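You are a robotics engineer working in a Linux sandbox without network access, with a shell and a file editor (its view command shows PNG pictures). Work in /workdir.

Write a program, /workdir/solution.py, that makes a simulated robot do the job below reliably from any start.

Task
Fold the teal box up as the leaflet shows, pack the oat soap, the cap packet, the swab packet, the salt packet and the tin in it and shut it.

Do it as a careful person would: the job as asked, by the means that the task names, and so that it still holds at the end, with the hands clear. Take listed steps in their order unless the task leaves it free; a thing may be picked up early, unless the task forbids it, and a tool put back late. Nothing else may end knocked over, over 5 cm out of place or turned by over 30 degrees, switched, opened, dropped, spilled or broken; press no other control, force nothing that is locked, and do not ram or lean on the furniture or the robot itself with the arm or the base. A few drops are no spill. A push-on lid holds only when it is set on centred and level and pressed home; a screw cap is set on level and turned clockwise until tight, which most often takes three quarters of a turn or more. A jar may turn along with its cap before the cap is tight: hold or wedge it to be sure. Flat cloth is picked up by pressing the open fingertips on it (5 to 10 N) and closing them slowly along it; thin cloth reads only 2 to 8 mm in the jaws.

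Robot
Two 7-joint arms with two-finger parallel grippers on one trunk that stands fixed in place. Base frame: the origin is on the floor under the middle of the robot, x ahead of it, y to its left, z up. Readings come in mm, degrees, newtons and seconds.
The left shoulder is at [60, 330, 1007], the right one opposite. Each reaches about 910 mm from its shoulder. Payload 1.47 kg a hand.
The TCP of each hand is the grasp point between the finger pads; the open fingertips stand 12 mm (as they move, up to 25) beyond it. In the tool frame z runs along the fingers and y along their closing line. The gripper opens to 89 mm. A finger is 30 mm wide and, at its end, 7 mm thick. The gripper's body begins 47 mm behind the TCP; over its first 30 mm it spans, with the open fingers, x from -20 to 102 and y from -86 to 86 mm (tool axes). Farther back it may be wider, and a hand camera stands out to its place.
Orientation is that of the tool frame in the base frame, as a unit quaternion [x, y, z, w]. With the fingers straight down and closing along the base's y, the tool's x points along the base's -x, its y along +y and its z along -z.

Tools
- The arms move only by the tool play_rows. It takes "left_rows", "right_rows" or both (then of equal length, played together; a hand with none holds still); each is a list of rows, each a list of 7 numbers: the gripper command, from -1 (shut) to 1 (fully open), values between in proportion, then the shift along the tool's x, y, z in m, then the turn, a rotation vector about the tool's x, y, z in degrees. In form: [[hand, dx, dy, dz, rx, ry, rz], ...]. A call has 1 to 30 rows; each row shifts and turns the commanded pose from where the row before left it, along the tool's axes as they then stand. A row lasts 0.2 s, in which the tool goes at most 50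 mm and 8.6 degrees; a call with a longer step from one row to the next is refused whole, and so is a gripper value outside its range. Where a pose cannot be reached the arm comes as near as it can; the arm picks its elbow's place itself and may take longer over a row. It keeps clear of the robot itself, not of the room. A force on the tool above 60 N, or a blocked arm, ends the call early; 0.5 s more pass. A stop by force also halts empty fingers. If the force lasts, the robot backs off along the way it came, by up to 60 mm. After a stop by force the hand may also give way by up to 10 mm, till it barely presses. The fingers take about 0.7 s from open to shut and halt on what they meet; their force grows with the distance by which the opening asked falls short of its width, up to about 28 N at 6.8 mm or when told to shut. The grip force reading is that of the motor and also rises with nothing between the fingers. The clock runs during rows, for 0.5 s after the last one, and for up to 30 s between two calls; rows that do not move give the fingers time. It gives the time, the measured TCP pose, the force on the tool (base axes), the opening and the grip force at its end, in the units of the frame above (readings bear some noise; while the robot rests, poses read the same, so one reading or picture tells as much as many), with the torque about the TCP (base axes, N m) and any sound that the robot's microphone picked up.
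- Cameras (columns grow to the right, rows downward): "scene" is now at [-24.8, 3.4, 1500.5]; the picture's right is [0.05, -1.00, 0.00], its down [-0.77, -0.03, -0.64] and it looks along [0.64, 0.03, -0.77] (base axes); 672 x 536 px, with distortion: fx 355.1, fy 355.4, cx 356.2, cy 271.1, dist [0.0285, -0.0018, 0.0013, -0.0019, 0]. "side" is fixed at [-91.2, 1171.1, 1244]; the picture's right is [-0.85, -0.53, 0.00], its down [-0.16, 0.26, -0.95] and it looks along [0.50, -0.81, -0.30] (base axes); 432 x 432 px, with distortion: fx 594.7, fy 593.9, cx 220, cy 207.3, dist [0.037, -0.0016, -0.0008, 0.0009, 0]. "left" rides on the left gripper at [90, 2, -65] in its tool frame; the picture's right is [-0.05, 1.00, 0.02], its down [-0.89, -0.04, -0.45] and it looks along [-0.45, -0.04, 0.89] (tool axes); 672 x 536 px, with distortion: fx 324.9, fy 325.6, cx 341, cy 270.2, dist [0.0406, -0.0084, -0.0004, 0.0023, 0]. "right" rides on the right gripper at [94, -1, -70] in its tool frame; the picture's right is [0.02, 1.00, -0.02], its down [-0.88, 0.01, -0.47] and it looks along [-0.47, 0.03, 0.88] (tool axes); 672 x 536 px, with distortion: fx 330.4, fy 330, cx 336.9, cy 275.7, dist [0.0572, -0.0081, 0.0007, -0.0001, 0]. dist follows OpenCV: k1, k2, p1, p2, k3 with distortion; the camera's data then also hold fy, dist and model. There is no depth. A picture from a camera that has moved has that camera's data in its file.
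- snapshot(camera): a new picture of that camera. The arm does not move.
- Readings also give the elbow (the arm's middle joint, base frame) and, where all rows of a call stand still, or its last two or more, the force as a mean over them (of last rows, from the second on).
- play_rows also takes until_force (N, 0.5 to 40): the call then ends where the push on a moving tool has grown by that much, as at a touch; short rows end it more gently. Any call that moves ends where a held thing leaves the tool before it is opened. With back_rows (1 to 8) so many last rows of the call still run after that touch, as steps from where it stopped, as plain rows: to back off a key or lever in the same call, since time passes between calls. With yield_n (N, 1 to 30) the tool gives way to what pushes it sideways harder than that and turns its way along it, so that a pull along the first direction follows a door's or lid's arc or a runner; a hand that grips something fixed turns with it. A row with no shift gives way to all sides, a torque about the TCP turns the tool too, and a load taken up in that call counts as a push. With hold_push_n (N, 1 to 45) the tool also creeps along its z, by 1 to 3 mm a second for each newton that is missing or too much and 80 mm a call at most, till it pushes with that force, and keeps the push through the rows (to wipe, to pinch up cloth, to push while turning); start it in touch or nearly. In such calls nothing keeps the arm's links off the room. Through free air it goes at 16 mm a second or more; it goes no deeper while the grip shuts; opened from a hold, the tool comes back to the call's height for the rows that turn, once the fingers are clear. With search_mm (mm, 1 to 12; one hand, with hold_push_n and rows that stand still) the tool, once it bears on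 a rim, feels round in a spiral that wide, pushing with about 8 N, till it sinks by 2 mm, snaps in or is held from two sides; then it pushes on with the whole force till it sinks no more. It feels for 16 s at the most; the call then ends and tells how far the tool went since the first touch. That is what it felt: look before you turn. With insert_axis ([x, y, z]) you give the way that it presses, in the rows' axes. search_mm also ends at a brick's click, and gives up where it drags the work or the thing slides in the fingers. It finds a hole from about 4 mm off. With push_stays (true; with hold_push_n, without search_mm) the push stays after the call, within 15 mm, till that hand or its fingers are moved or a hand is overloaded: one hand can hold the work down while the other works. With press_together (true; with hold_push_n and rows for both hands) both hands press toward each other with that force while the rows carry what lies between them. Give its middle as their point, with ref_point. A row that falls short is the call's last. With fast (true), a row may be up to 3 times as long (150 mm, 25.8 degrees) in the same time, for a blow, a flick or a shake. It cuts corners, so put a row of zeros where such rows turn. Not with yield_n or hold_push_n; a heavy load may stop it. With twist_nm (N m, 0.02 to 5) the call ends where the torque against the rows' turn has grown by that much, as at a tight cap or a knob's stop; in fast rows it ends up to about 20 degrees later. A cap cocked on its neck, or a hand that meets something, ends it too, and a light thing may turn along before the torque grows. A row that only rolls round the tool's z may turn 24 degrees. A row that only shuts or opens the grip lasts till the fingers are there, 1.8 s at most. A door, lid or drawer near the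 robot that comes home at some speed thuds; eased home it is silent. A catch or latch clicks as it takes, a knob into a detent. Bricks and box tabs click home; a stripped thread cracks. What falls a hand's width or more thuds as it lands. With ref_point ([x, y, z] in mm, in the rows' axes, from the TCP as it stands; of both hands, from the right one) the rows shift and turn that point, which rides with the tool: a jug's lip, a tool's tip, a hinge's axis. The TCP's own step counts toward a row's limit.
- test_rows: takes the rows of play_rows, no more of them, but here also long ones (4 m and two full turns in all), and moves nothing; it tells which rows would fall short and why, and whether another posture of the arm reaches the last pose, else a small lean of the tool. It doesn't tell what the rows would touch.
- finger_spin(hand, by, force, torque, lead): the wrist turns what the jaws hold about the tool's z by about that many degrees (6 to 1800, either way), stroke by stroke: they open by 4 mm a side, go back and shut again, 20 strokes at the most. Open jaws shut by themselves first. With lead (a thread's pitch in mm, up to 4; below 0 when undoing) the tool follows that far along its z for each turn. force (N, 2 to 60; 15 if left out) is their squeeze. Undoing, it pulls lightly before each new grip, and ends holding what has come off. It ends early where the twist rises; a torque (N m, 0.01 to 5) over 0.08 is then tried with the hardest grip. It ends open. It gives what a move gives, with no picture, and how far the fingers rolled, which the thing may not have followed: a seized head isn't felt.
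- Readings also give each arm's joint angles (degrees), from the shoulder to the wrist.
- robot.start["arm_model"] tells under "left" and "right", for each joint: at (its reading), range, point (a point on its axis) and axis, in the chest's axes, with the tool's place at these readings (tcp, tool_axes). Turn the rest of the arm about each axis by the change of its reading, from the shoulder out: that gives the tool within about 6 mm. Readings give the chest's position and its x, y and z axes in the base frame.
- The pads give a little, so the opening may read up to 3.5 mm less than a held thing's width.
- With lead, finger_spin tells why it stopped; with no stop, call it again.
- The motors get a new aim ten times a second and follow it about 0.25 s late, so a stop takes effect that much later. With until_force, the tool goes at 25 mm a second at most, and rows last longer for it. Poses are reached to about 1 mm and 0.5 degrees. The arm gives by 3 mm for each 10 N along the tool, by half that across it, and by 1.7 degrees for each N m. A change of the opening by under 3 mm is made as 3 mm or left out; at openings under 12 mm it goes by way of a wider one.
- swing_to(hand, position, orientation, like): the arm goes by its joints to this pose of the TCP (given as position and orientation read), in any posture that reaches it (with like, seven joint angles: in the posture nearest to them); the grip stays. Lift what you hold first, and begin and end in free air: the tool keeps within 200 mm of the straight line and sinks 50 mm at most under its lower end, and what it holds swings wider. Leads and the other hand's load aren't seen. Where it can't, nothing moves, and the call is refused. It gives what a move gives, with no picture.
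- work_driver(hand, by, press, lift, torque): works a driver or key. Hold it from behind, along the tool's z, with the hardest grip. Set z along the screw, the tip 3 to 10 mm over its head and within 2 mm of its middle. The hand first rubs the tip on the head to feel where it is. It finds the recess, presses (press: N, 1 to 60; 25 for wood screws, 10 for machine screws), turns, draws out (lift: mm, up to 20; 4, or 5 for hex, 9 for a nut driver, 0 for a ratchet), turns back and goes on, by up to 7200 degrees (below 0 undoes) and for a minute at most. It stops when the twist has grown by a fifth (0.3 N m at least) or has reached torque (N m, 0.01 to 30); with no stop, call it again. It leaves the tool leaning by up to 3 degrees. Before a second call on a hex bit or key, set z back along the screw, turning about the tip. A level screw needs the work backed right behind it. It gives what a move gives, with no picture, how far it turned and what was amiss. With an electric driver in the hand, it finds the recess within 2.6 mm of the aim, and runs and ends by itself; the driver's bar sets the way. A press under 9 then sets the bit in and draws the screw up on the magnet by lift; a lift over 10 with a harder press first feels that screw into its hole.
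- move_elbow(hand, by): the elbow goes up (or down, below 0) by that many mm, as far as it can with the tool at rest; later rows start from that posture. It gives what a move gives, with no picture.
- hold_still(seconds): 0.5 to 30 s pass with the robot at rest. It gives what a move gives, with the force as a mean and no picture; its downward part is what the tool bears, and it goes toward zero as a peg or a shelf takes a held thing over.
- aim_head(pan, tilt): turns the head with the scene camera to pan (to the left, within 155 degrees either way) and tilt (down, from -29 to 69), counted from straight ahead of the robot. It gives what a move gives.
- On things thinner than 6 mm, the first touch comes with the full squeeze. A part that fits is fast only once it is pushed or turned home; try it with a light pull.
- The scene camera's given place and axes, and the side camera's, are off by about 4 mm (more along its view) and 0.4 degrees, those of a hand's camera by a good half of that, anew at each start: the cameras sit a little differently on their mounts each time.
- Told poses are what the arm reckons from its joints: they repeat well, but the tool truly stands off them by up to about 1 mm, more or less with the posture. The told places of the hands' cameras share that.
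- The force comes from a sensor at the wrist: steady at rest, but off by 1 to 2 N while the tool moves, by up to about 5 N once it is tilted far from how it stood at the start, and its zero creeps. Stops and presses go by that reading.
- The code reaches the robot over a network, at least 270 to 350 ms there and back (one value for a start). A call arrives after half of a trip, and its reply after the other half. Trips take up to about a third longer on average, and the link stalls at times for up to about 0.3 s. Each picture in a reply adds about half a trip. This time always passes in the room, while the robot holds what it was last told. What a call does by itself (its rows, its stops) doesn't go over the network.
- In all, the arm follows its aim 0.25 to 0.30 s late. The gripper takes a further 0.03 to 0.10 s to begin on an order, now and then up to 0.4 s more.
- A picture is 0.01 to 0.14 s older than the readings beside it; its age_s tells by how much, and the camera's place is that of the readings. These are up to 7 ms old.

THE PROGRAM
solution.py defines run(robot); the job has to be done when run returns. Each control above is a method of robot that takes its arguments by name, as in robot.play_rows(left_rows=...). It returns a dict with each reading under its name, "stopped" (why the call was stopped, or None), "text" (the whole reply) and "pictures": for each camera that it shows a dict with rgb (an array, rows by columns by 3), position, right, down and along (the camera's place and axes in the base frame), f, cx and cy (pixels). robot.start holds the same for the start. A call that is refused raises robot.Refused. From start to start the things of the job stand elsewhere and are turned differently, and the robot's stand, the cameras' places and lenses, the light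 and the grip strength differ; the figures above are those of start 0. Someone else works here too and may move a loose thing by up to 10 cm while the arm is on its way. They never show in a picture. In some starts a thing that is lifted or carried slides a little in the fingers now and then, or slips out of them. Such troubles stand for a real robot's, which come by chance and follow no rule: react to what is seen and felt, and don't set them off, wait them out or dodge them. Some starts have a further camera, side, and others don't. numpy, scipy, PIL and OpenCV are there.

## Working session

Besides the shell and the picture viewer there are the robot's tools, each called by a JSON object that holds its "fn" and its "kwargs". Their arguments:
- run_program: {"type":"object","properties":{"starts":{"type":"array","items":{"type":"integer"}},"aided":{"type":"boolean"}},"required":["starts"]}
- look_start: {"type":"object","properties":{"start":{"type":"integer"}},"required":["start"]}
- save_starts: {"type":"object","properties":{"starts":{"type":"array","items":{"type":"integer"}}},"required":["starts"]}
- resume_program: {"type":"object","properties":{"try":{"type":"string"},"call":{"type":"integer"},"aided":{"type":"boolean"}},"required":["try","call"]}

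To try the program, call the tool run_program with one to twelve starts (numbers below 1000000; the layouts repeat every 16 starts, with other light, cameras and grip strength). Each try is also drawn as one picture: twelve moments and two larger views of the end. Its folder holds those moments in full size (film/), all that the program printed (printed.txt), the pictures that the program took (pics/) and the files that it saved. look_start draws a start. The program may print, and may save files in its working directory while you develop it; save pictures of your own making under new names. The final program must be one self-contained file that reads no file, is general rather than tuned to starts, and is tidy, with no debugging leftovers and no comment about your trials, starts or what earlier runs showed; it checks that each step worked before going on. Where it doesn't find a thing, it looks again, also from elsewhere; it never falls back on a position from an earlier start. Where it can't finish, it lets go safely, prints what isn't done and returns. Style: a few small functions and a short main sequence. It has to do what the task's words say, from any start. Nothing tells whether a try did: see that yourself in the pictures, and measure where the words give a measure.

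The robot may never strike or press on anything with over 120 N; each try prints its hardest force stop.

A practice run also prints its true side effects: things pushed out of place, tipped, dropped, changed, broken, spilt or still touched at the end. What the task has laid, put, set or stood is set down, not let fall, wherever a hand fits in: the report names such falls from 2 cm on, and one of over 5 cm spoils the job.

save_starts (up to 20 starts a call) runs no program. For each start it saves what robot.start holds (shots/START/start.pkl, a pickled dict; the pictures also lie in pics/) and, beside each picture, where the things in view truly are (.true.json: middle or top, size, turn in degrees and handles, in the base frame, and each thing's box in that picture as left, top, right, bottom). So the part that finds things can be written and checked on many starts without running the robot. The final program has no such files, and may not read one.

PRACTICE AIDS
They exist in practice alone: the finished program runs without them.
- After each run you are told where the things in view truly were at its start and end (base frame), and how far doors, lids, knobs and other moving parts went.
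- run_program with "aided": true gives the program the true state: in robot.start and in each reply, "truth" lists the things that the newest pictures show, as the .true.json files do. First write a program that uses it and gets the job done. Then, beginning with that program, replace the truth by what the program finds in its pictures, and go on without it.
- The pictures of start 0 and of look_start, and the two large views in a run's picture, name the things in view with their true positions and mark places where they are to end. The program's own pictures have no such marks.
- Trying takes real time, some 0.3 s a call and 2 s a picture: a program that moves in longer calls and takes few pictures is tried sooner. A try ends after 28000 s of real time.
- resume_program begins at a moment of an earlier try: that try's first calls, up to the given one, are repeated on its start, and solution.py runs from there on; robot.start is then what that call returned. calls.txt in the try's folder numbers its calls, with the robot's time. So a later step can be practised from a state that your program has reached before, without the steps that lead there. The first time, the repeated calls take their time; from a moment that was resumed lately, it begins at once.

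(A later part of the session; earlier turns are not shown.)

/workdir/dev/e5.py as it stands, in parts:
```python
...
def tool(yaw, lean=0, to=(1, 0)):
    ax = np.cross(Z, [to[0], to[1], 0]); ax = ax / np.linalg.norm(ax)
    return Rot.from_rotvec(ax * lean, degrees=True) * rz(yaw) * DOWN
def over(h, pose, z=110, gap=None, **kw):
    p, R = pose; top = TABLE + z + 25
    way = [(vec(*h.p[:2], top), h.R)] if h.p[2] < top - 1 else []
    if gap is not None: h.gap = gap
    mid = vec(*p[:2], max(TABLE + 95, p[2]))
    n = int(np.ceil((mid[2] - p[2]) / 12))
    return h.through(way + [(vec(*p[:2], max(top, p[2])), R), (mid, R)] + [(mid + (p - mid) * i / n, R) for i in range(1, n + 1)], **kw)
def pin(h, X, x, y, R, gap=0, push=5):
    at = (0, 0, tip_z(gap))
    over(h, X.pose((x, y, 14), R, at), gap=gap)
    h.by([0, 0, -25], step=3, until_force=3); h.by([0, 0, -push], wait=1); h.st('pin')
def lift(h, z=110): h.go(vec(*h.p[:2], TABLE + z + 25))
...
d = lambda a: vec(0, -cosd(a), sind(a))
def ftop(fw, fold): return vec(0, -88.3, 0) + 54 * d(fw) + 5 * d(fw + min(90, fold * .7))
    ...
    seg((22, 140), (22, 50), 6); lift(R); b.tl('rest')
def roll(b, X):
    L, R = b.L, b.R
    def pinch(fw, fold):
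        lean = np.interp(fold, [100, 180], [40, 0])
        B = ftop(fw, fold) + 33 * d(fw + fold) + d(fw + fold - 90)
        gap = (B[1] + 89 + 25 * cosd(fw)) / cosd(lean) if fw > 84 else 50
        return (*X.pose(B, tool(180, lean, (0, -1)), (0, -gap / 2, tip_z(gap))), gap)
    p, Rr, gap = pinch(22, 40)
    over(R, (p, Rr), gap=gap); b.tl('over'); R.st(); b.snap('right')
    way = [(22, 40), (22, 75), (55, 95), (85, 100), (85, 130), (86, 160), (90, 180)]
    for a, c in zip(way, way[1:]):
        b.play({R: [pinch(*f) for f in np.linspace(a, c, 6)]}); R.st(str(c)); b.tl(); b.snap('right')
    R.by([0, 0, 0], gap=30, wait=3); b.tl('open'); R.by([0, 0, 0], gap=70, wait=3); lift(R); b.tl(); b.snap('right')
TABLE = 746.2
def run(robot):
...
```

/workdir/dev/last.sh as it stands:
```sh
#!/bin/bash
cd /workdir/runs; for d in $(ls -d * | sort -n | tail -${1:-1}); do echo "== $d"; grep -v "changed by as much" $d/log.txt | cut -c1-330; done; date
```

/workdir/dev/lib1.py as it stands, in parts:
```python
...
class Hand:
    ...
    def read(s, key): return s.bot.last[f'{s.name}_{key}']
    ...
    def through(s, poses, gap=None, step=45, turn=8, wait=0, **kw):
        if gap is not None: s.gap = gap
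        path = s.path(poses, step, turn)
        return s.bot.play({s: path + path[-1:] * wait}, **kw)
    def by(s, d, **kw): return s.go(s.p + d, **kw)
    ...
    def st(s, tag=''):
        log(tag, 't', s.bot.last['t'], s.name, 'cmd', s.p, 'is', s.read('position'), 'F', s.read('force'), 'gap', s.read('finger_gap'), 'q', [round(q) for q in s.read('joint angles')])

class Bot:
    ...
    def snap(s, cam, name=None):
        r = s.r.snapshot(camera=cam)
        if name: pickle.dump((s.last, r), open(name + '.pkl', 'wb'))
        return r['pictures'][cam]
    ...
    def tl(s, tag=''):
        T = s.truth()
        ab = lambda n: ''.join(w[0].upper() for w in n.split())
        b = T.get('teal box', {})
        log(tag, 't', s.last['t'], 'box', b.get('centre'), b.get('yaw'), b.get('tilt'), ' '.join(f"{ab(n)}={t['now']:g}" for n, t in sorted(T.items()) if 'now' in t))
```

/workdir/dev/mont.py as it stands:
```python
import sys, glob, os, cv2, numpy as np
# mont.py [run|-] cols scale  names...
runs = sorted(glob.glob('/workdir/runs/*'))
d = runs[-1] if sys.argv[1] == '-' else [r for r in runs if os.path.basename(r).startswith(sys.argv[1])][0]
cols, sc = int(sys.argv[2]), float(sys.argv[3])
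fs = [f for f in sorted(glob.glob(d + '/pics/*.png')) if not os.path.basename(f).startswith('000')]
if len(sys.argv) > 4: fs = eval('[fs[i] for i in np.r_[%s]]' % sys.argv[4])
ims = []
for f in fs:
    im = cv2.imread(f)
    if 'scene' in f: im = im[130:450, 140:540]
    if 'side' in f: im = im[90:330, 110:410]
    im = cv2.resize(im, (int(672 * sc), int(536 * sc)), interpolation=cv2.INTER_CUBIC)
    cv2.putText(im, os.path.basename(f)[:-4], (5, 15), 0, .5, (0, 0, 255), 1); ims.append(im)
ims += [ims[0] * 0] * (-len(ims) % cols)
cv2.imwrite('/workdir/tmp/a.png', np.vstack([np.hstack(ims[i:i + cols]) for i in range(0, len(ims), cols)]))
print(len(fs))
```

```bash
cd /workdir; dev/last.sh; python3 dev/mont.py - 4 0.6
```

```text
== 014_start12
over t 231.9 box [380.0, 59.0, 747.0] 4.0 0 BW=2.6 FW=22.4 IW=9.7 LBE=89.5 LFE=85.7 LS=75.7 RBE=88.9 RFE=84.9 WT=61.9
 t 231.9 right cmd [ 393.4 -130.9  800.7] is [393.3, -130.5, 800.9] F [0.1, -0.1, 0.3] gap 50.0 q [38, 5, -22, 148, 71, 44, -49]
(22, 75) t 234.5 right cmd [ 391.9 -109.7  805.9] is [392.2, -109.7, 805.5] F [0.2, -0.3, 0.3] gap 50.0 q [40, 5, -20, 147, 72, 42, -46]
 t 234.5 box [380.0, 59.0, 747.0] 4.0 0 BW=2.6 FW=23.3 IW=9.7 LBE=89.5 LFE=85.7 LS=75.7 RBE=88.9 RFE=84.9 WT=67.6
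(55, 95) t 237.1 right cmd [388.5 -61.7 813.8] is [388.1, -62.9, 813.4] F [-0.4, -2.4, 1.3] gap 50.4 q [43, 5, -16, 145, 76, 39, -42]
 t 237.1 box [380.0, 59.0, 747.0] 4.0 0 BW=2.6 FW=40.4 IW=13.2 LBE=89.5 LFE=85.7 LS=75.7 RBE=88.9 RFE=84.9 WT=91.6
(85, 100) t 239.7 right cmd [386.1 -27.8 803.6] is [387.7, -30.3, 805.7] F [-2.1, -6.0, 8.3] gap 48.4 q [51, 9, -19, 142, 81, 38, -42]
 t 239.7 box [380.0, 59.0, 747.0] 4.0 0 BW=2.6 FW=75 IW=12.9 LBE=89.5 LFE=131 LS=85.3 RBE=88.9 RFE=130.1 WT=88.6
(85, 130) t 243.1 right cmd [386.  -25.7 797.7] is [388.3, -25.8, 811.2] F [-7.2, -9.6, 26.5] gap 41.6 q [57, 8, -19, 141, 60, 29, -19]
 t 243.1 box [381.0, 60.0, 747.0] 4.0 0 BW=2.6 FW=79.3 IW=13.8 LBE=89.5 LFE=137.5 LS=91.5 RBE=88.9 RFE=136.2 WT=89.1
(86, 160) t 245.8 right cmd [388.3 -19.2 817.3] is [388.3, -19.2, 817.3] F [-12.2, -5.4, 42.4] gap 43.6 q [66, 8, -24, 138, 29, 29, 13]
 t 245.8 box [381.0, 60.0, 747.0] 4.0 0 BW=2.6 FW=79.9 IW=13.8 LBE=89.5 LFE=138 LS=91.5 RBE=88.9 RFE=136.7 WT=88.6
   !! stops so far: 1, the hardest at 69 N stopped in row 2 (right hand): the force on the tool passed its limit at 69 N (the readings are from after the stop); the commanded pose is now the measured one
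(90, 180) t 247.5 right cmd [389.1 -14.2 817.1] is [389.1, -14.2, 817.1] F [-1.0, 1.5, 2.6] gap 50.4 q [66, 9, -24, 137, 27, 30, 15]
 t 247.5 box [383.0, 70.0, 747.0] 4.0 0 BW=2.2 FW=72.5 IW=12.9 LBE=89.3 LFE=112.7 LS=83.8 RBE=88.8 RFE=110.7 WT=86.7
   !! stops so far: 1, the hardest at 69 N
open t 251.2 box [384.0, 71.0, 747.0] 5.0 0 BW=2.2 FW=84.6 IW=9.9 LBE=89.3 LFE=116.1 LS=88 RBE=88.8 RFE=112.1 WT=85.3
   !! stops so far: 1, the hardest at 69 N
   !! stops so far: 1, the hardest at 69 N
 t 254.5 box [384.0, 71.0, 747.0] 5.0 0 BW=2.2 FW=46.5 IW=9.7 LBE=89.3 LFE=85.8 LS=76.6 RBE=88.8 RS=77.2 WT=62.3
=== done roll 254.5
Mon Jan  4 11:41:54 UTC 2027
8
```

View /workdir/tmp/a.png

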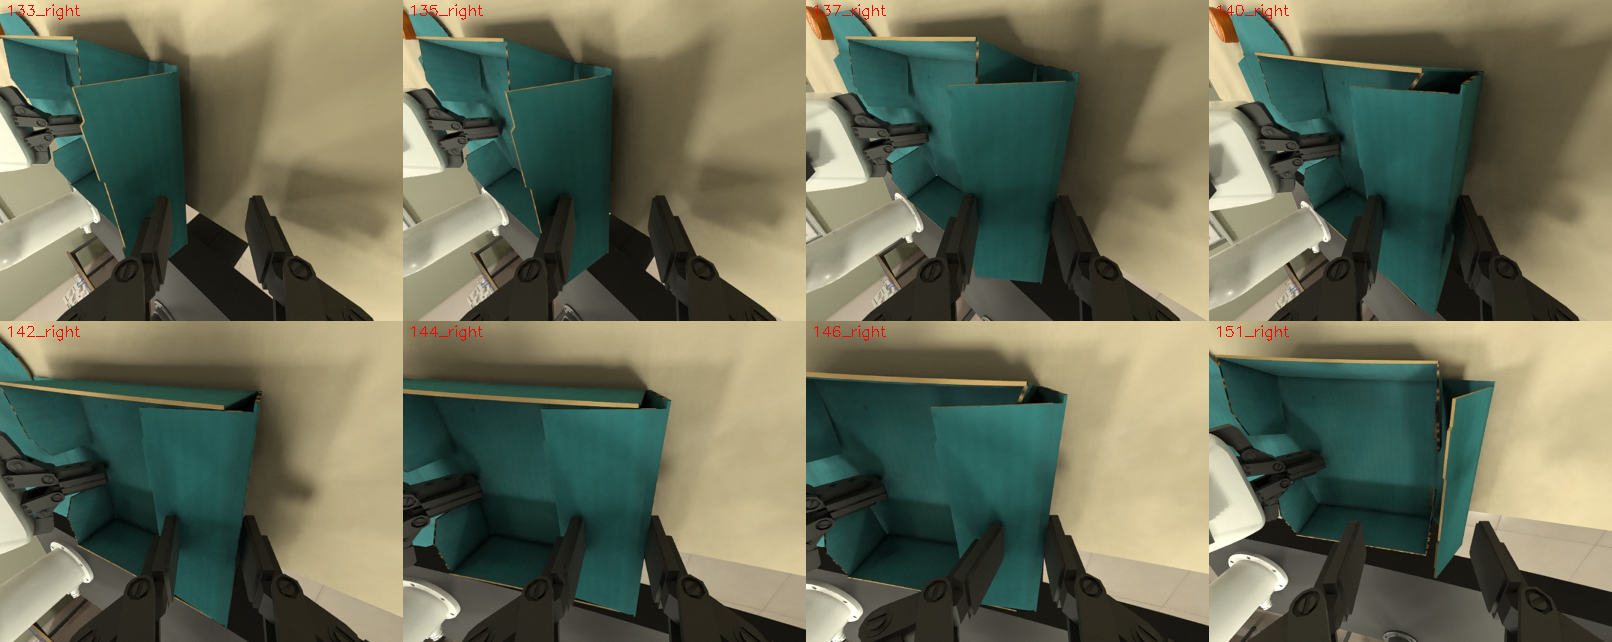

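```bash
cd /workdir
for r in 006 007; do echo == $r; grep -v "changed by as much" runs/${r}_*/log.txt | cut -c1-220 | tail -32; done
```

```text
== 006
15 t 25.1 right cmd [223.6 -24.4 755.9] is [223.6, -24.4, 755.9] F [0.2, 0.1, 0.2] gap 29.6 q [-18, -39, 106, 161, -22, 8, -68]
 t 25.1 box [415.0, -3.0, 747.0] 1.0 0 BW=0 FW=0 LBE=0 LFE=0 LS=0 RBE=0 RFE=0 RS=0 WT=-0
-10 t 26.3 right cmd [238.5 -24.5 755.6] is [238.5, -24.5, 755.6] F [0.2, -0.1, 0.2] gap 29.6 q [-22, -40, 106, 160, -23, 5, -70]
 t 26.3 box [415.0, -3.0, 747.0] 1.0 0 BW=0 FW=0 LBE=0 LFE=0 LS=0 RBE=0 RFE=0 RS=0 WT=-0
30 t 27.4 right cmd [238.5 -24.6 755.6] is [238.5, -24.6, 755.6] F [0.0, 0.0, 0.2] gap 29.6 q [-22, -40, 106, 161, -23, 5, -70]
 t 27.4 box [415.0, -3.0, 747.0] 1.0 0 BW=0 FW=0 LBE=0 LFE=0 LS=0 RBE=0 RFE=0 RS=0 WT=-0
-10 t 30.3 right cmd [265.5 -24.4 756.7] is [265.5, -24.4, 756.7] F [-0.2, -0.3, 4.0] gap 30.0 q [-29, -41, 106, 160, -24, 1, -71]
 t 30.3 box [415.0, -3.0, 748.0] 1.0 1 BW=0.2 FW=0 LBE=0.6 LFE=-0 LS=-15.8 RBE=0.2 RFE=0 RS=0.9 WT=0
60 t 31.3 right cmd [265.5 -24.4 756.7] is [265.5, -24.4, 756.7] F [-0.2, -0.4, 3.9] gap 30.0 q [-29, -41, 106, 160, -24, 1, -71]
 t 31.3 box [415.0, -3.0, 748.0] 1.0 1 BW=0.2 FW=0 LBE=0.7 LFE=-0 LS=-15.8 RBE=0.2 RFE=0 RS=0.9 WT=0
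-10 t 33.5 right cmd [265.2 -25.3 757.1] is [265.2, -25.3, 757.1] F [-0.3, -0.3, 3.6] gap 30.0 q [-28, -41, 106, 160, -25, 2, -71]
 t 33.5 box [414.0, -3.0, 748.0] 2.0 1 BW=0.1 FW=0 LBE=0.7 LFE=-0 LS=-15.2 RBE=0.2 RFE=0 RS=0.9 WT=0
90 t 34.6 right cmd [264.8 -24.9 756.4] is [264.8, -24.9, 756.4] F [-1.3, -0.1, 3.6] gap 29.6 q [-28, -41, 106, 160, -25, 1, -71]
 t 34.6 box [414.0, -3.0, 748.0] 2.0 1 BW=0.1 FW=0 LBE=0.7 LFE=-0 LS=-15.7 RBE=0.2 RFE=0 RS=0.9 WT=0
20 t 38.9 right cmd [266.3 -24.6 759.4] is [266.6, -24.5, 758.9] F [-1.0, -0.3, 3.0] gap 29.6 q [-28, -41, 106, 160, -26, 2, -71]
 t 38.9 box [414.0, -3.0, 748.0] 2.0 1 BW=0.1 FW=0 LBE=0.7 LFE=-0 LS=-14.5 RBE=0.2 RFE=0 RS=0.9 WT=0
 t 42.7 box [414.0, -3.0, 748.0] 2.0 1 BW=0.1 FW=0 LBE=0.7 LFE=-0 LS=-14.5 RBE=0.2 RFE=0 RS=0.9 WT=0
 t 53.5 box [414.0, -4.0, 748.0] 2.0 1 BW=0.1 FW=0 LBE=0.7 LFE=-0 LS=-14.5 RBE=0.2 RFE=0 RS=0.9 WT=-0
110 t 57.6 right cmd [316.6 -23.7 791.1] is [317.1, -23.4, 790.8] F [0.1, 0.1, 0.3] gap 29.6 q [-35, -32, 98, 157, -30, 3, -83]
 t 57.6 box [414.0, -4.0, 747.0] 2.0 0 BW=0 FW=0 LBE=0.7 LFE=-0 LS=-1.5 RBE=0.2 RFE=0 RS=0.9 WT=-0
40 t 60.7 right cmd [275.2 -24.4 775.5] is [276.0, -24.3, 774.6] F [0.3, 0.1, 0.8] gap 29.6 q [-26, -38, 101, 160, -26, 4, -74]
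 t 60.7 box [414.0, -4.0, 747.0] 2.0 0 BW=0 FW=0 LBE=0.7 LFE=-0 LS=-2.5 RBE=0.2 RFE=0 RS=0.9 WT=-0
130 t 64.7 right cmd [329.  -23.5 788.9] is [329.3, -23.4, 788.2] F [0.1, -0.2, 0.2] gap 29.6 q [-48, -20, 103, 153, -32, 8, -91]
 t 64.7 box [414.0, -4.0, 747.0] 2.0 0 BW=0 FW=0 LBE=0.7 LFE=-0 LS=-1.5 RBE=0.2 RFE=0 RS=0.9 WT=-0
60 t 67.8 right cmd [286.5 -24.2 785.8] is [287.2, -23.7, 785.6] F [0.1, 0.2, 0.4] gap 29.6 q [-26, -37, 98, 159, -29, 4, -76]
 t 67.8 box [414.0, -4.0, 747.0] 2.0 0 BW=0 FW=0 LBE=0.7 LFE=-0 LS=-1.4 RBE=0.2 RFE=0 RS=0.9 WT=-0
 t 71.6 box [414.0, -4.0, 747.0] 2.0 0 BW=0 FW=0 LBE=0.7 LFE=-0 LS=-1.4 RBE=0.2 RFE=0 RS=0.9 WT=-0
 t 82.4 box [414.0, -4.0, 747.0] 2.0 0 BW=0 FW=0 LBE=0.7 LFE=-0 LS=-1.4 RBE=0.2 RFE=0 RS=0.9 WT=-0
150 t 86.5 right cmd [339.4 -23.3 783.1] is [340.2, -22.7, 782.8] F [0.1, -0.1, 0.1] gap 29.6 q [-70, -13, 121, 150, -25, 12, -104]
 t 86.5 box [414.0, -4.0, 747.0] 2.0 0 BW=0 FW=0 LBE=0.7 LFE=-0 LS=-1.4 RBE=0.2 RFE=0 RS=0.9 WT=-0
80 t 90.8 right cmd [297.8 -24.  790.3] is [298.7, -23.4, 789.8] F [0.0, -0.3, -0.2] gap 29.6 q [-29, -36, 97, 158, -35, 4, -73]
 t 90.8 box [415.0, -4.0, 747.0] 2.0 0 BW=0 FW=0 LBE=0.7 LFE=-0 LS=-1.4 RBE=0.2 RFE=0 RS=0.9 WT=-0
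== 007
15 t 29.0 right cmd [264.  -23.6 754.9] is [262.9, -23.9, 754.8] F [-1.3, -0.4, -1.9] gap 29.6 q [-27, -43, 111, 160, -2, 1, 92]
 t 29.0 box [415.0, -3.0, 747.0] 1.0 0 BW=0 FW=-0 LBE=0 LFE=0 LS=13.7 RBE=0 RFE=0 RS=0 WT=0
-10 t 32.1 right cmd [263.4 -23.6 732. ] is [263.0, -23.5, 731.7] F [0.1, 0.0, 0.3] gap 29.6 q [-32, -46, 118, 159, -1, -2, 94]
 t 32.1 box [415.0, -3.0, 747.0] 1.0 0 BW=0 FW=-0 LBE=0 LFE=0 LS=1 RBE=0 RFE=0 RS=0 WT=0
30 t 35.0 right cmd [269.  -23.5 767.8] is [267.5, -23.8, 767.6] F [-3.1, -0.6, -0.7] gap 29.6 q [-25, -42, 107, 161, -2, 3, 90]
 t 35.0 box [415.0, -3.0, 747.0] 1.0 0 BW=0 FW=0 LBE=0 LFE=0 LS=27.5 RBE=0 RFE=0 RS=0 WT=0
-10 t 39.2 right cmd [263.4 -23.6 732. ] is [262.9, -23.7, 731.9] F [0.2, 0.0, 0.2] gap 29.6 q [-32, -46, 118, 159, -1, -2, 94]
 t 39.2 box [415.0, -3.0, 747.0] 1.0 0 BW=0 FW=-0 LBE=0 LFE=0 LS=11.7 RBE=0 RFE=0 RS=0 WT=0
60 t 42.7 right cmd [285.5 -23.2 785.8] is [284.3, -23.3, 785.9] F [-2.9, -0.3, -0.5] gap 30.0 q [-24, -40, 102, 160, -3, 4, 85]
 t 42.7 box [415.0, -3.0, 747.0] 1.0 0 BW=0 FW=-0 LBE=0 LFE=0 LS=56.3 RBE=0 RFE=0 RS=0 WT=-0
-10 t 45.7 right cmd [263.4 -23.6 732. ] is [263.4, -23.7, 732.3] F [0.2, -0.1, 0.4] gap 29.6 q [-32, -46, 118, 159, 0, -2, 93]
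 t 45.7 box [415.0, -3.0, 747.0] 1.0 0 BW=0 FW=-0 LBE=0 LFE=0 LS=26.9 RBE=0 RFE=0 RS=0 WT=-0
90 t 50.0 right cmd [302.8 -22.9 791. ] is [301.6, -22.8, 791.6] F [-2.2, 0.1, 0.8] gap 30.0 q [-27, -40, 101, 160, -3, 2, 83]
 t 50.0 box [416.0, -3.0, 747.0] 1.0 0 BW=0 FW=-0 LBE=0 LFE=0 LS=85.8 RBE=0 RFE=0 RS=0 WT=-0
20 t 54.0 right cmd [265.3 -23.6 759.4] is [264.5, -23.4, 759.9] F [0.1, -0.2, 0.3] gap 29.6 q [-26, -43, 110, 160, 0, 2, 89]
 t 54.0 box [416.0, -3.0, 747.0] 1.0 0 BW=0 FW=-0 LBE=0 LFE=0 LS=44.9 RBE=0 RFE=0 RS=0 WT=-0
 t 57.8 box [416.0, -3.0, 747.0] 1.0 0 BW=0 FW=-0 LBE=0 LFE=-0 LS=44.9 RBE=0 RFE=0 RS=0 WT=-0
 t 68.7 box [415.0, -3.0, 747.0] 1.0 0 BW=0 FW=-0 LBE=0 LFE=-0 LS=44.9 RBE=0 RFE=0 RS=0 WT=-0
110 t 72.8 right cmd [315.2 -22.7 790.2] is [314.2, -22.4, 790.8] F [-2.4, -0.2, 0.0] gap 29.6 q [-32, -38, 102, 159, -4, 1, 80]
 t 72.8 box [415.0, -3.0, 747.0] 1.0 0 BW=0 FW=-0 LBE=0 LFE=-0 LS=106 RBE=0 RFE=0 RS=0 WT=-0
40 t 75.8 right cmd [274.2 -23.4 775.5] is [273.8, -23.0, 775.8] F [0.0, -0.2, 0.3] gap 29.6 q [-24, -42, 105, 161, 0, 3, 86]
 t 75.8 box [416.0, -3.0, 747.0] 1.0 0 BW=0 FW=-0 LBE=0 LFE=-0 LS=54.7 RBE=0 RFE=0 RS=0 WT=-0
130 t 79.9 right cmd [326.7 -22.5 786.2] is [325.8, -22.0, 787.2] F [-0.9, 0.0, 2.2] gap 30.0 q [-39, -33, 104, 157, -5, 2, 76]
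 t 79.9 box [416.0, -3.0, 747.0] 1.0 0 BW=0 FW=-0 LBE=0 LFE=-0 LS=126.3 RBE=0 RFE=0 RS=0 WT=-0
60 t 83.0 right cmd [285.5 -23.2 785.8] is [285.3, -23.2, 786.3] F [0.3, 0.1, 0.5] gap 29.6 q [-24, -40, 102, 160, -5, 3, 87]
 t 83.0 box [416.0, -3.0, 747.0] 1.0 0 BW=0 FW=-0 LBE=0 LFE=-0 LS=66.5 RBE=0 RFE=0 RS=0 WT=-0
 t 86.9 box [416.0, -3.0, 747.0] 1.0 0 BW=0 FW=-0 LBE=0 LFE=-0 LS=66.5 RBE=0 RFE=0 RS=0 WT=-0
 t 97.7 box [415.0, -3.0, 747.0] 1.0 0 BW=0 FW=-0 LBE=0 LFE=-0 LS=66.5 RBE=0 RFE=-0 RS=0 WT=-0
150 t 101.8 right cmd [335.6 -22.4 778.9] is [334.5, -22.0, 780.7] F [-3.0, -1.5, 5.9] gap 30.0 q [-47, -28, 107, 155, -11, 3, 75]
 t 101.8 box [415.0, -3.0, 747.0] 1.0 0 BW=0 FW=-0 LBE=-14.6 LFE=-14.6 LS=145.2 RBE=0 RFE=-0 RS=0 WT=-0
80 t 105.8 right cmd [296.8 -23.  790.3] is [296.2, -23.3, 791.2] F [0.0, -0.1, 0.1] gap 29.6 q [-26, -40, 101, 160, -5, 3, 85]
 t 105.8 box [416.0, -3.0, 747.0] 1.0 0 BW=0 FW=-0 LBE=-2.7 LFE=-2.8 LS=79.8 RBE=0 RFE=-0 RS=0 WT=-0
```

```bash
cd /workdir; python3 - <<'E'
s=open('dev/e5.py').read()
i=s.index('def roll('); j=s.index('TABLE = 746.2')
s=s[:i]+'''def roll(b, X):
    L, R = b.L, b.R
    def pose(fw, fold, off=0):
        Rl = tool(90, np.interp(fw, [22, 85], [45, 0]), (0, -1)); a = fw + fold
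        if a <= 180: return X.pose(ftop(fw, fold) + (50.5 + off) * d(a) + [0, 0, .7 * (a > 150)], Rl)
        return X.pose(ftop(fw, fold) + 35.5 * d(a) + d(a - 90), Rl, (15, 0, 24.3))
    lift(L); pin(L, X, 0, 65, tool(270, 25, (0, 1)), 0, 6)
    over(R, pose(22, 2, 12), gap=0); b.tl('over'); R.st(); b.snap('right')
    R.through([pose(22, 2)], step=5)
    way = [(22, 2), (22, 40), (55, 40), (85, 40), (85, 70), (85, 95), (85, 120), (86, 150), (90, 180)]
    for a, c in zip(way, way[1:]):
        R.through([pose(*f) for f in np.linspace(a, c, 7)], until_force=20); R.st(str(c)); b.tl(); b.snap('right')
    R.by(X.B.apply([0, 15, 0])); b.tl('open'); lift(R); b.tl(); b.snap('right')
'''+s[j:]
open('dev/e5.py','w').write(s)
E
cat dev/lib1.py dev/e5.py > solution.py
python3 -c "
exec(open('solution.py').read().replace('log.txt','/dev/null'))
print(tool(90).apply([1,0,0]), tool(180).apply([1,0,0]), tool(180).apply([0,1,0]))"
```

```text
[-0. -1.  0.] [ 1. -0.  0.] [-0. -1.  0.]
```

{"fn": "resume_program", "kwargs": {"try": "010_start12", "call": 83, "aided": true}}

```text
start 12: the program ran to its end; ended at 245 s after 26 calls; force stops 0; side effects: guest box is still touched; picture: runs/015_start12/film.png
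truly, at the start (base frame, mm): teal box middle [436.0, -2.0, 747.0], turned 2.0 degrees; oat soap middle [665.0, -271.0, 756.0], turned 60.0 degrees; teal box inside top [436.0, -1.0, 748.0], turned 2.0 degrees; cap packet middle [547.0, 392.0, 755.0], turned 48.0 degrees; swab packet middle [532.0, -316.0, 755.0], turned 29.0 degrees; salt packet middle [751.0, -38.0, 755.0], turned 144.0 degrees; tin middle [474.0, 375.0, 755.0], turned 161.0 degrees; teal box inner wall middle [440.0, -175.0, 747.0], turned to -0.0 degrees (shut 90.0, open 0.0); teal box right front ear middle [549.0, -113.0, 747.0], turned to -0.0 degrees (shut 90.0, open 0.0); teal box wall top middle [440.0, -146.0, 747.0], turned to -0.0 degrees (shut 90.0, open 0.0); teal box front wall middle [439.0, -116.0, 747.0], turned to -0.0 degrees (shut 90.0, open 0.0); teal box lid middle [430.0, 222.0, 747.0], turned to 0.0 degrees (shut 90.0, open 0.0); teal box back wall middle [433.0, 112.0, 747.0], turned to -0.0 degrees (shut 90.0, open 0.0); teal box left lid wing middle [328.0, 224.0, 747.0], turned to 0.0 degrees (shut 90.0, open 0.0); teal box right lid wing middle [531.0, 229.0, 747.0], turned to 0.0 degrees (shut 90.0, open 0.0); teal box right side middle [546.0, 1.0, 747.0], turned to -0.0 degrees (shut 90.0, open 0.0)
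truly, at the end (base frame, mm): teal box middle [381.0, 59.0, 747.0], turned 4.0 degrees; oat soap middle [665.0, -271.0, 756.0], turned 60.0 degrees; teal box inside top [380.0, 60.0, 748.0], turned 4.0 degrees; cap packet middle [547.0, 392.0, 755.0], turned 48.0 degrees; swab packet middle [532.0, -316.0, 755.0], turned 29.0 degrees; salt packet middle [751.0, -38.0, 755.0], turned 144.0 degrees; tin middle [472.0, 402.0, 755.0], turned 151.0 degrees; teal box back wall middle [373.0, 173.0, 748.0], turned to 2.6 degrees (shut 90.0, open 0.0); teal box left back ear middle [313.0, 139.0, 779.0], turned to 89.5 degrees (shut 90.0, open 0.0); teal box right back ear middle [436.0, 148.0, 779.0], turned to 88.9 degrees (shut 90.0, open 0.0); teal box inner wall middle [387.0, -42.0, 808.0], turned to 68.5 degrees (shut 90.0, open 0.0); teal box wall top middle [389.0, -63.0, 791.0], turned to 25.6 degrees (shut 90.0, open 0.0); teal box left side middle [291.0, 53.0, 773.0], turned to 76.6 degrees (shut 90.0, open 0.0); teal box right side middle [470.0, 65.0, 773.0], turned to 77.2 degrees (shut 90.0, open 0.0); teal box left front ear middle [325.0, -32.0, 780.0], turned to 85.8 degrees (shut 90.0, open 0.0); teal box right front ear middle [447.0, -24.0, 779.0], turned to 84.9 degrees (shut 90.0, open 0.0)
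truly, parts that move: teal box inner wall turns from 90 (shut) to 0 (open) degrees: -0 at the start, -0 to 127.8 on the way, 68.5 at the end; teal box right front ear turns from 90 (shut) to 0 (open) degrees: -0 at the start, -0 to 112.7 on the way, 84.9 at the end; teal box wall top turns from 90 (shut) to 0 (open) degrees: -0 at the start, -0 to 49.9 on the way, 25.6 at the end; teal box front wall turns from 90 (shut) to 0 (open) degrees: -0 at the start, -0 to 90.9 on the way, 89.3 at the end; teal box lid turns from 90 (shut) to 0 (open) degrees: 0 at the start, 0 to 0 on the way, 0 at the end; teal box back wall turns from 90 (shut) to 0 (open) degrees: -0 at the start, -0 to 2.9 on the way, 2.6 at the end; teal box left lid wing turns from 90 (shut) to 0 (open) degrees: 0 at the start, 0 to 0 on the way, 0 at the end; teal box right lid wing turns from 90 (shut) to 0 (open) degrees: 0 at the start, 0 to 0 on the way, 0 at the end
```

```bash
cd /workdir; dev/last.sh; python3 dev/mont.py - 4 0.5
```

```text
== 015_start12
pin t 208.6 left cmd [369.5 136.7 770.2] is [369.8, 136.4, 775.6] F [-5.0, 1.0, 16.7] gap 0.0 q [-12, 3, 40, 154, 62, 22, 63]
over t 214.2 box [379.0, 59.0, 747.0] 4.0 0 BW=2.6 FW=21.6 IW=1 LBE=89.5 LS=76.3 RBE=88.9 RFE=84.4 RS=76.8 WT=1.3
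 t 214.2 right cmd [ 394.2 -156.7  811.8] is [393.8, -156.9, 811.6] F [0.3, -0.1, 0.2] gap 0.0 q [100, -40, -97, 154, 13, 23, 75]
(22, 40) t 218.8 right cmd [ 391.7 -122.   832.8] is [392.1, -123.2, 833.9] F [-0.2, -3.4, 3.3] gap 0.0 q [101, -39, -91, 154, 16, 22, 80]
 t 218.8 box [379.0, 59.0, 747.0] 4.0 0 BW=2.6 FW=21.8 IW=18.1 LBE=89.5 LS=76.3 RBE=88.9 RFE=84.4 RS=76.8 WT=20.7
(55, 40) t 223.1 right cmd [387.7 -64.1 869.1] is [387.8, -64.7, 870.1] F [0.6, -1.3, 1.6] gap 0.0 q [96, -13, -64, 146, 13, 31, 107]
 t 223.1 box [380.0, 59.0, 747.0] 4.0 0 BW=2.6 FW=51.2 IW=18.6 LBE=89.5 LFE=85.3 LS=76.3 RBE=88.9 RFE=84.4 WT=24.5
(85, 40) t 227.2 right cmd [383.3  -1.9 871.1] is [383.5, -1.4, 871.6] F [-0.4, 0.0, 1.8] gap 0.0 q [98, 10, -54, 127, 11, 48, 124]
 t 227.2 box [380.0, 59.0, 747.0] 4.0 0 BW=2.6 FW=78.1 IW=19.3 LBE=89.5 LFE=86.2 LS=76.1 RBE=88.9 RFE=86.3 WT=28.8
(85, 70) t 229.9 right cmd [382.1  16.3 850.7] is [382.5, 16.7, 851.2] F [-0.9, 0.2, 2.8] gap 0.0 q [98, 16, -53, 125, 18, 47, 120]
 t 229.9 box [380.0, 59.0, 747.0] 4.0 0 BW=2.6 FW=78.1 IW=26.4 LBE=89.5 LFE=90.5 LS=76.7 RBE=88.9 RFE=90.1 WT=49.9
(85, 95) t 232.6 right cmd [381.7  22.  828.2] is [381.5, 28.3, 835.9] F [-2.9, 6.6, 11.5] gap 0.0 q [96, 19, -50, 124, 22, 45, 118]
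 t 232.6 box [380.0, 59.0, 747.0] 4.0 0 BW=2.6 FW=86.6 IW=60.8 LBE=89.5 LFE=103.6 LS=79.5 RBE=88.9 RFE=103.1 WT=26.4
(85, 120) t 235.4 right cmd [381.8  19.6 812. ] is [382.4, 28.5, 821.9] F [-3.7, 9.7, 15.8] gap 0.0 q [95, 21, -48, 125, 24, 43, 116]
 t 235.4 box [380.0, 59.0, 747.0] 4.0 0 BW=2.6 FW=90.9 IW=69.8 LBE=89.5 LFE=113.7 RBE=88.9 RFE=112.7 RS=87.8 WT=31.5
(86, 150) t 238.2 right cmd [382.6   8.7 796.6] is [382.7, 8.5, 796.3] F [-0.8, 2.3, -0.1] gap 0.0 q [92, 23, -46, 128, 26, 40, 114]
 t 238.2 box [380.0, 59.0, 747.0] 4.0 0 BW=2.6 FW=88.4 IW=111 LBE=89.5 LFE=89.5 LS=89.3 RBE=88.9 RFE=89.5 WT=40.9
(90, 180) t 240.9 right cmd [383.7  -7.1 789.8] is [383.8, -6.1, 789.5] F [0.5, 3.2, -0.1] gap 0.0 q [92, 22, -46, 130, 27, 38, 112]
 t 240.9 box [380.0, 59.0, 747.0] 4.0 0 BW=2.6 FW=90.5 IW=127.8 LBE=89.5 LFE=90 LS=88.8 RBE=88.9 RFE=90 WT=49
open t 242.4 box [380.0, 59.0, 747.0] 4.0 0 BW=2.6 FW=89.3 IW=116.4 LBE=89.5 LFE=89.6 LS=88.4 RBE=88.9 RFE=89.6 WT=41.2
 t 243.9 box [381.0, 59.0, 747.0] 4.0 0 BW=2.6 IW=68.5 LBE=89.5 LFE=85.8 LS=76.6 RBE=88.9 RFE=84.9 RS=77.2 WT=25.6
=== done roll 243.9
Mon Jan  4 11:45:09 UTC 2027
10
```

View /workdir/tmp/a.png

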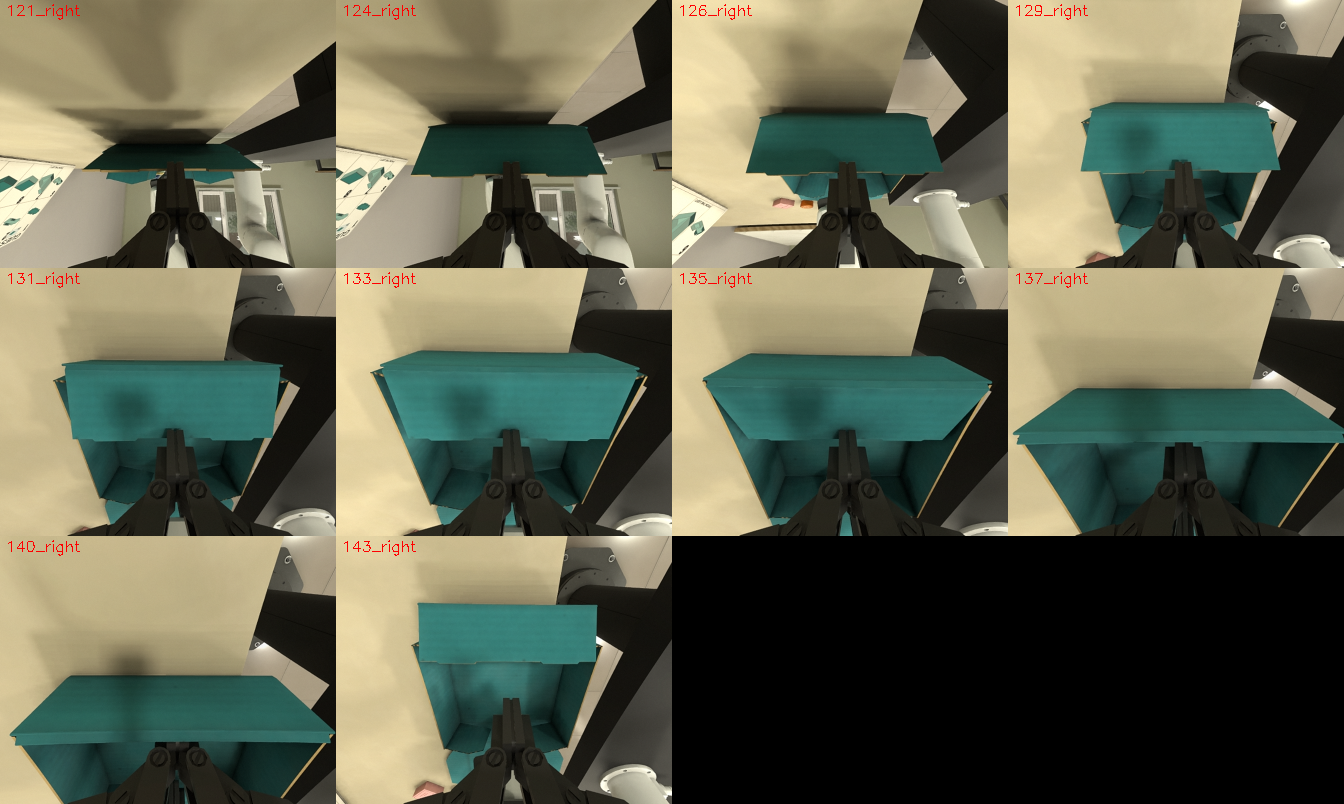

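```bash
cd /workdir; python3 - <<'E'
s=open('dev/e5.py').read()
i=s.index('def roll('); j=s.index('TABLE = 746.2')
s=s[:i]+'''def roll(b, X):
    L, R = b.L, b.R
    def pose(fw, fold, off=0):
        Rl = tool(90, np.interp(fw, [22, 85], [45, 0]), (0, -1)); a = fw + fold
        slip = np.interp(fw, [22, 85], [0, 6])
        if a <= 180: return X.pose(ftop(fw, fold) + (50.5 + off) * d(a) + [0, 0, slip / 4], Rl, (slip, 0, 24.3))
        return X.pose(ftop(fw, fold) + np.interp(a, [180, 270], [40, 47]) * d(a) + d(a - 90), Rl, (15, 0, 24.3))
    lift(L); pin(L, X, 0, 65, tool(270, 25, (0, 1)), 0, 6)
    over(R, pose(22, 2, 12), gap=0); b.tl('over'); R.st()
    R.through([pose(22, 2)], step=5)
    way = [(22, 2), (22, 40), (55, 40), (87, 40), (87, 70), (87, 95), (87, 120), (88, 150), (90, 180)]
    for a, c in zip(way, way[1:]):
        R.through([pose(*f) for f in np.linspace(a, c, 7)]); R.st(str(c)); b.tl()
    R.by(X.B.apply([0, -3, -3]), step=1); R.st(); b.tl('press'); b.snap('right')
    R.by(X.B.apply([0, 25, 0]), step=5); b.tl('open'); lift(R); b.tl(); b.snap('right')
'''+s[j:]
open('dev/e5.py','w').write(s)
E
cat dev/lib1.py dev/e5.py > solution.py
```

```text
(no output)
```

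{"fn": "resume_program", "kwargs": {"try": "010_start12", "call": 83, "aided": true}}

```text
start 12: the program ran to its end; ended at 238 s after 19 calls; force stops 2, the hardest at 71 N; side effects: guest box is still touched; picture: runs/016_start12/film.png
truly, at the start (base frame, mm): teal box middle [436.0, -2.0, 747.0], turned 2.0 degrees; oat soap middle [665.0, -271.0, 756.0], turned 60.0 degrees; teal box inside top [436.0, -1.0, 748.0], turned 2.0 degrees; cap packet middle [547.0, 392.0, 755.0], turned 48.0 degrees; swab packet middle [532.0, -316.0, 755.0], turned 29.0 degrees; salt packet middle [751.0, -38.0, 755.0], turned 144.0 degrees; tin middle [474.0, 375.0, 755.0], turned 161.0 degrees; teal box inner wall middle [440.0, -175.0, 747.0], turned to -0.0 degrees (shut 90.0, open 0.0); teal box right front ear middle [549.0, -113.0, 747.0], turned to -0.0 degrees (shut 90.0, open 0.0); teal box wall top middle [440.0, -146.0, 747.0], turned to -0.0 degrees (shut 90.0, open 0.0); teal box front wall middle [439.0, -116.0, 747.0], turned to -0.0 degrees (shut 90.0, open 0.0); teal box lid middle [430.0, 222.0, 747.0], turned to 0.0 degrees (shut 90.0, open 0.0); teal box back wall middle [433.0, 112.0, 747.0], turned to -0.0 degrees (shut 90.0, open 0.0); teal box left lid wing middle [328.0, 224.0, 747.0], turned to 0.0 degrees (shut 90.0, open 0.0); teal box right lid wing middle [531.0, 229.0, 747.0], turned to 0.0 degrees (shut 90.0, open 0.0); teal box right side middle [546.0, 1.0, 747.0], turned to -0.0 degrees (shut 90.0, open 0.0)
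truly, at the end (base frame, mm): teal box middle [381.0, 57.0, 747.0], turned 4.0 degrees; oat soap middle [665.0, -271.0, 756.0], turned 60.0 degrees; teal box inside top [381.0, 58.0, 748.0], turned 4.0 degrees; cap packet middle [547.0, 392.0, 755.0], turned 48.0 degrees; swab packet middle [532.0, -316.0, 755.0], turned 29.0 degrees; salt packet middle [751.0, -38.0, 755.0], turned 144.0 degrees; tin middle [472.0, 402.0, 755.0], turned 151.0 degrees; teal box back wall middle [374.0, 171.0, 748.0], turned to 2.4 degrees (shut 90.0, open 0.0); teal box left back ear middle [314.0, 137.0, 779.0], turned to 89.4 degrees (shut 90.0, open 0.0); teal box right back ear middle [437.0, 146.0, 779.0], turned to 88.9 degrees (shut 90.0, open 0.0); teal box left side middle [292.0, 51.0, 773.0], turned to 76.6 degrees (shut 90.0, open 0.0); teal box right side middle [471.0, 63.0, 773.0], turned to 77.2 degrees (shut 90.0, open 0.0); teal box inner wall middle [389.0, -55.0, 818.0], turned to 39.3 degrees (shut 90.0, open 0.0); teal box right front ear middle [448.0, -26.0, 779.0], turned to 84.9 degrees (shut 90.0, open 0.0); teal box left front ear middle [326.0, -34.0, 780.0], turned to 85.7 degrees (shut 90.0, open 0.0); teal box lid middle [366.0, 281.0, 750.0], turned to -1.9 degrees (shut 90.0, open 0.0)
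truly, parts that move: teal box inner wall turns from 90 (shut) to 0 (open) degrees: -0 at the start, -0 to 71.7 on the way, 39.3 at the end; teal box right front ear turns from 90 (shut) to 0 (open) degrees: -0 at the start, -0 to 110.2 on the way, 84.9 at the end; teal box wall top turns from 90 (shut) to 0 (open) degrees: -0 at the start, -0 to 46.6 on the way, 31.4 at the end; teal box front wall turns from 90 (shut) to 0 (open) degrees: -0 at the start, -0 to 91.8 on the way, 51.1 at the end; teal box lid turns from 90 (shut) to 0 (open) degrees: 0 at the start, -1.9 to 0 on the way, -1.9 at the end; teal box back wall turns from 90 (shut) to 0 (open) degrees: -0 at the start, -0 to 2.9 on the way, 2.4 at the end; teal box left lid wing turns from 90 (shut) to 0 (open) degrees: 0 at the start, 0 to 0 on the way, 0 at the end; teal box right lid wing turns from 90 (shut) to 0 (open) degrees: 0 at the start, 0 to 0 on the way, 0 at the end
```

```bash
cd /workdir; dev/last.sh
```

```text
== 016_start12
pin t 208.6 left cmd [369.5 136.7 770.2] is [369.8, 136.4, 775.6] F [-5.0, 1.0, 16.7] gap 0.0 q [-12, 3, 40, 154, 62, 22, 63]
over t 214.2 box [379.0, 59.0, 747.0] 4.0 0 BW=2.6 FW=21.6 IW=1 LBE=89.5 LS=76.3 RBE=88.9 RFE=84.4 RS=76.8 WT=1.3
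 t 214.2 right cmd [ 394.2 -156.7  811.8] is [393.4, -157.0, 811.9] F [-0.1, 0.0, 0.0] gap 0.0 q [99, -40, -97, 154, 13, 23, 76]
(22, 40) t 218.0 right cmd [ 391.7 -122.   832.8] is [392.5, -123.8, 833.6] F [0.5, -3.8, 2.8] gap 0.0 q [101, -39, -91, 154, 16, 21, 80]
 t 218.0 box [379.0, 59.0, 747.0] 4.0 0 BW=2.6 FW=22.2 IW=18 LBE=89.5 LS=76.3 RBE=88.9 RFE=84.4 RS=76.8 WT=20.2
(55, 40) t 220.3 right cmd [387.5 -61.1 871.1] is [387.8, -61.3, 871.8] F [1.2, -0.8, 1.4] gap 0.0 q [96, -13, -64, 145, 14, 31, 108]
 t 220.3 box [379.0, 59.0, 747.0] 4.0 0 BW=2.6 FW=55.5 IW=18.1 LBE=89.5 LFE=85.3 LS=76.3 RBE=88.9 RFE=84.4 WT=22.9
(87, 40) t 222.6 right cmd [382.7   7.5 871.6] is [382.9, 7.3, 872.5] F [0.8, -0.2, 1.3] gap 0.0 q [101, 12, -56, 125, 13, 49, 123]
 t 222.6 box [380.0, 59.0, 747.0] 4.0 0 BW=2.6 FW=86.4 IW=17.5 LBE=89.5 LFE=89.5 LS=75.9 RBE=88.9 RFE=89.3 WT=22.5
(87, 70) t 224.8 right cmd [381.4  25.  849.9] is [381.6, 25.0, 851.1] F [0.2, 0.4, 2.0] gap 0.0 q [98, 17, -52, 124, 19, 47, 120]
 t 224.8 box [380.0, 59.0, 747.0] 4.0 0 BW=2.6 FW=85.1 IW=24.1 LBE=89.5 LFE=97.8 LS=77.2 RBE=88.9 RFE=97.2 WT=46.6
(87, 95) t 227.1 right cmd [381.2  28.6 827.1] is [382.0, 30.5, 829.6] F [-0.2, 1.9, 4.0] gap 0.0 q [96, 21, -49, 124, 22, 45, 118]
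 t 227.1 box [380.0, 59.0, 747.0] 4.0 0 BW=2.6 FW=88.8 IW=55.6 LBE=89.5 LFE=107.4 RBE=88.9 RFE=106.3 RS=82.9 WT=36.3
(87, 120) t 229.3 right cmd [381.9  32.5 823. ] is [381.9, 32.5, 823.0] F [-9.1, -0.7, 30.7] gap 0.0 q [95, 22, -48, 123, 24, 44, 118]
 t 229.3 box [380.0, 59.0, 747.0] 4.0 0 BW=2.6 FW=91.8 IW=69.5 LBE=89.5 LFE=111.4 RBE=88.9 RFE=110.2 RS=85.7 WT=28.1
   !! stops so far: 1, the hardest at 69 N stopped in row 3 (right hand): the force on the tool passed its limit at 69 N (the readings are from after the stop); the commanded pose is now the measured one
(88, 150) t 230.7 right cmd [382.9  32.2 822.2] is [382.9, 32.2, 822.2] F [0.0, 1.4, 3.0] gap 0.0 q [95, 22, -48, 123, 23, 44, 118]
 t 230.7 box [381.0, 59.0, 747.0] 4.0 0 BW=2.5 FW=91.2 IW=67.2 LBE=89.5 LFE=110.4 RBE=88.9 RFE=109.1 RS=86.6 WT=32.3
   !! stops so far: 2, the hardest at 71 N stopped in row 3 (right hand): the force on the tool passed its limit at 71 N (the readings are from after the stop); the commanded pose is now the measured one
(90, 180) t 231.9 right cmd [384.1  29.9 821.1] is [384.1, 29.9, 821.1] F [-1.1, -1.9, 5.9] gap 0.0 q [94, 21, -47, 124, 23, 43, 117]
 t 231.9 box [381.0, 57.0, 747.0] 4.0 0 BW=2.4 FW=91 IW=71 LBE=89.4 LFE=109.1 RBE=88.9 RFE=107.8 RS=87.1 WT=30.8
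   !! stops so far: 2, the hardest at 71 N
 t 233.8 right cmd [384.3  26.9 818.1] is [384.0, 30.1, 820.0] F [-1.5, 1.1, 7.0] gap 0.0 q [94, 21, -47, 124, 24, 42, 117]
press t 233.8 box [381.0, 57.0, 747.0] 4.0 0 BW=2.4 FW=90.9 IW=71.5 LBE=89.4 LFE=108.9 RBE=88.9 RFE=107.5 RS=87.4 WT=31.4
   !! stops so far: 2, the hardest at 71 N
open t 236.4 box [381.0, 57.0, 747.0] 4.0 0 BW=2.4 FW=51.1 IW=39.3 LBE=89.4 LFE=85.8 LS=76.6 RBE=88.9 RFE=84.9 RS=77.2
   !! stops so far: 2, the hardest at 71 N
 t 237.6 box [381.0, 57.0, 747.0] 4.0 0 BW=2.4 IW=39.3 LBE=89.4 LFE=85.7 LS=76.6 L=-1.9 RBE=88.9 RFE=84.9 RS=77.2
=== done roll 237.6
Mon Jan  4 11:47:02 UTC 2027
```

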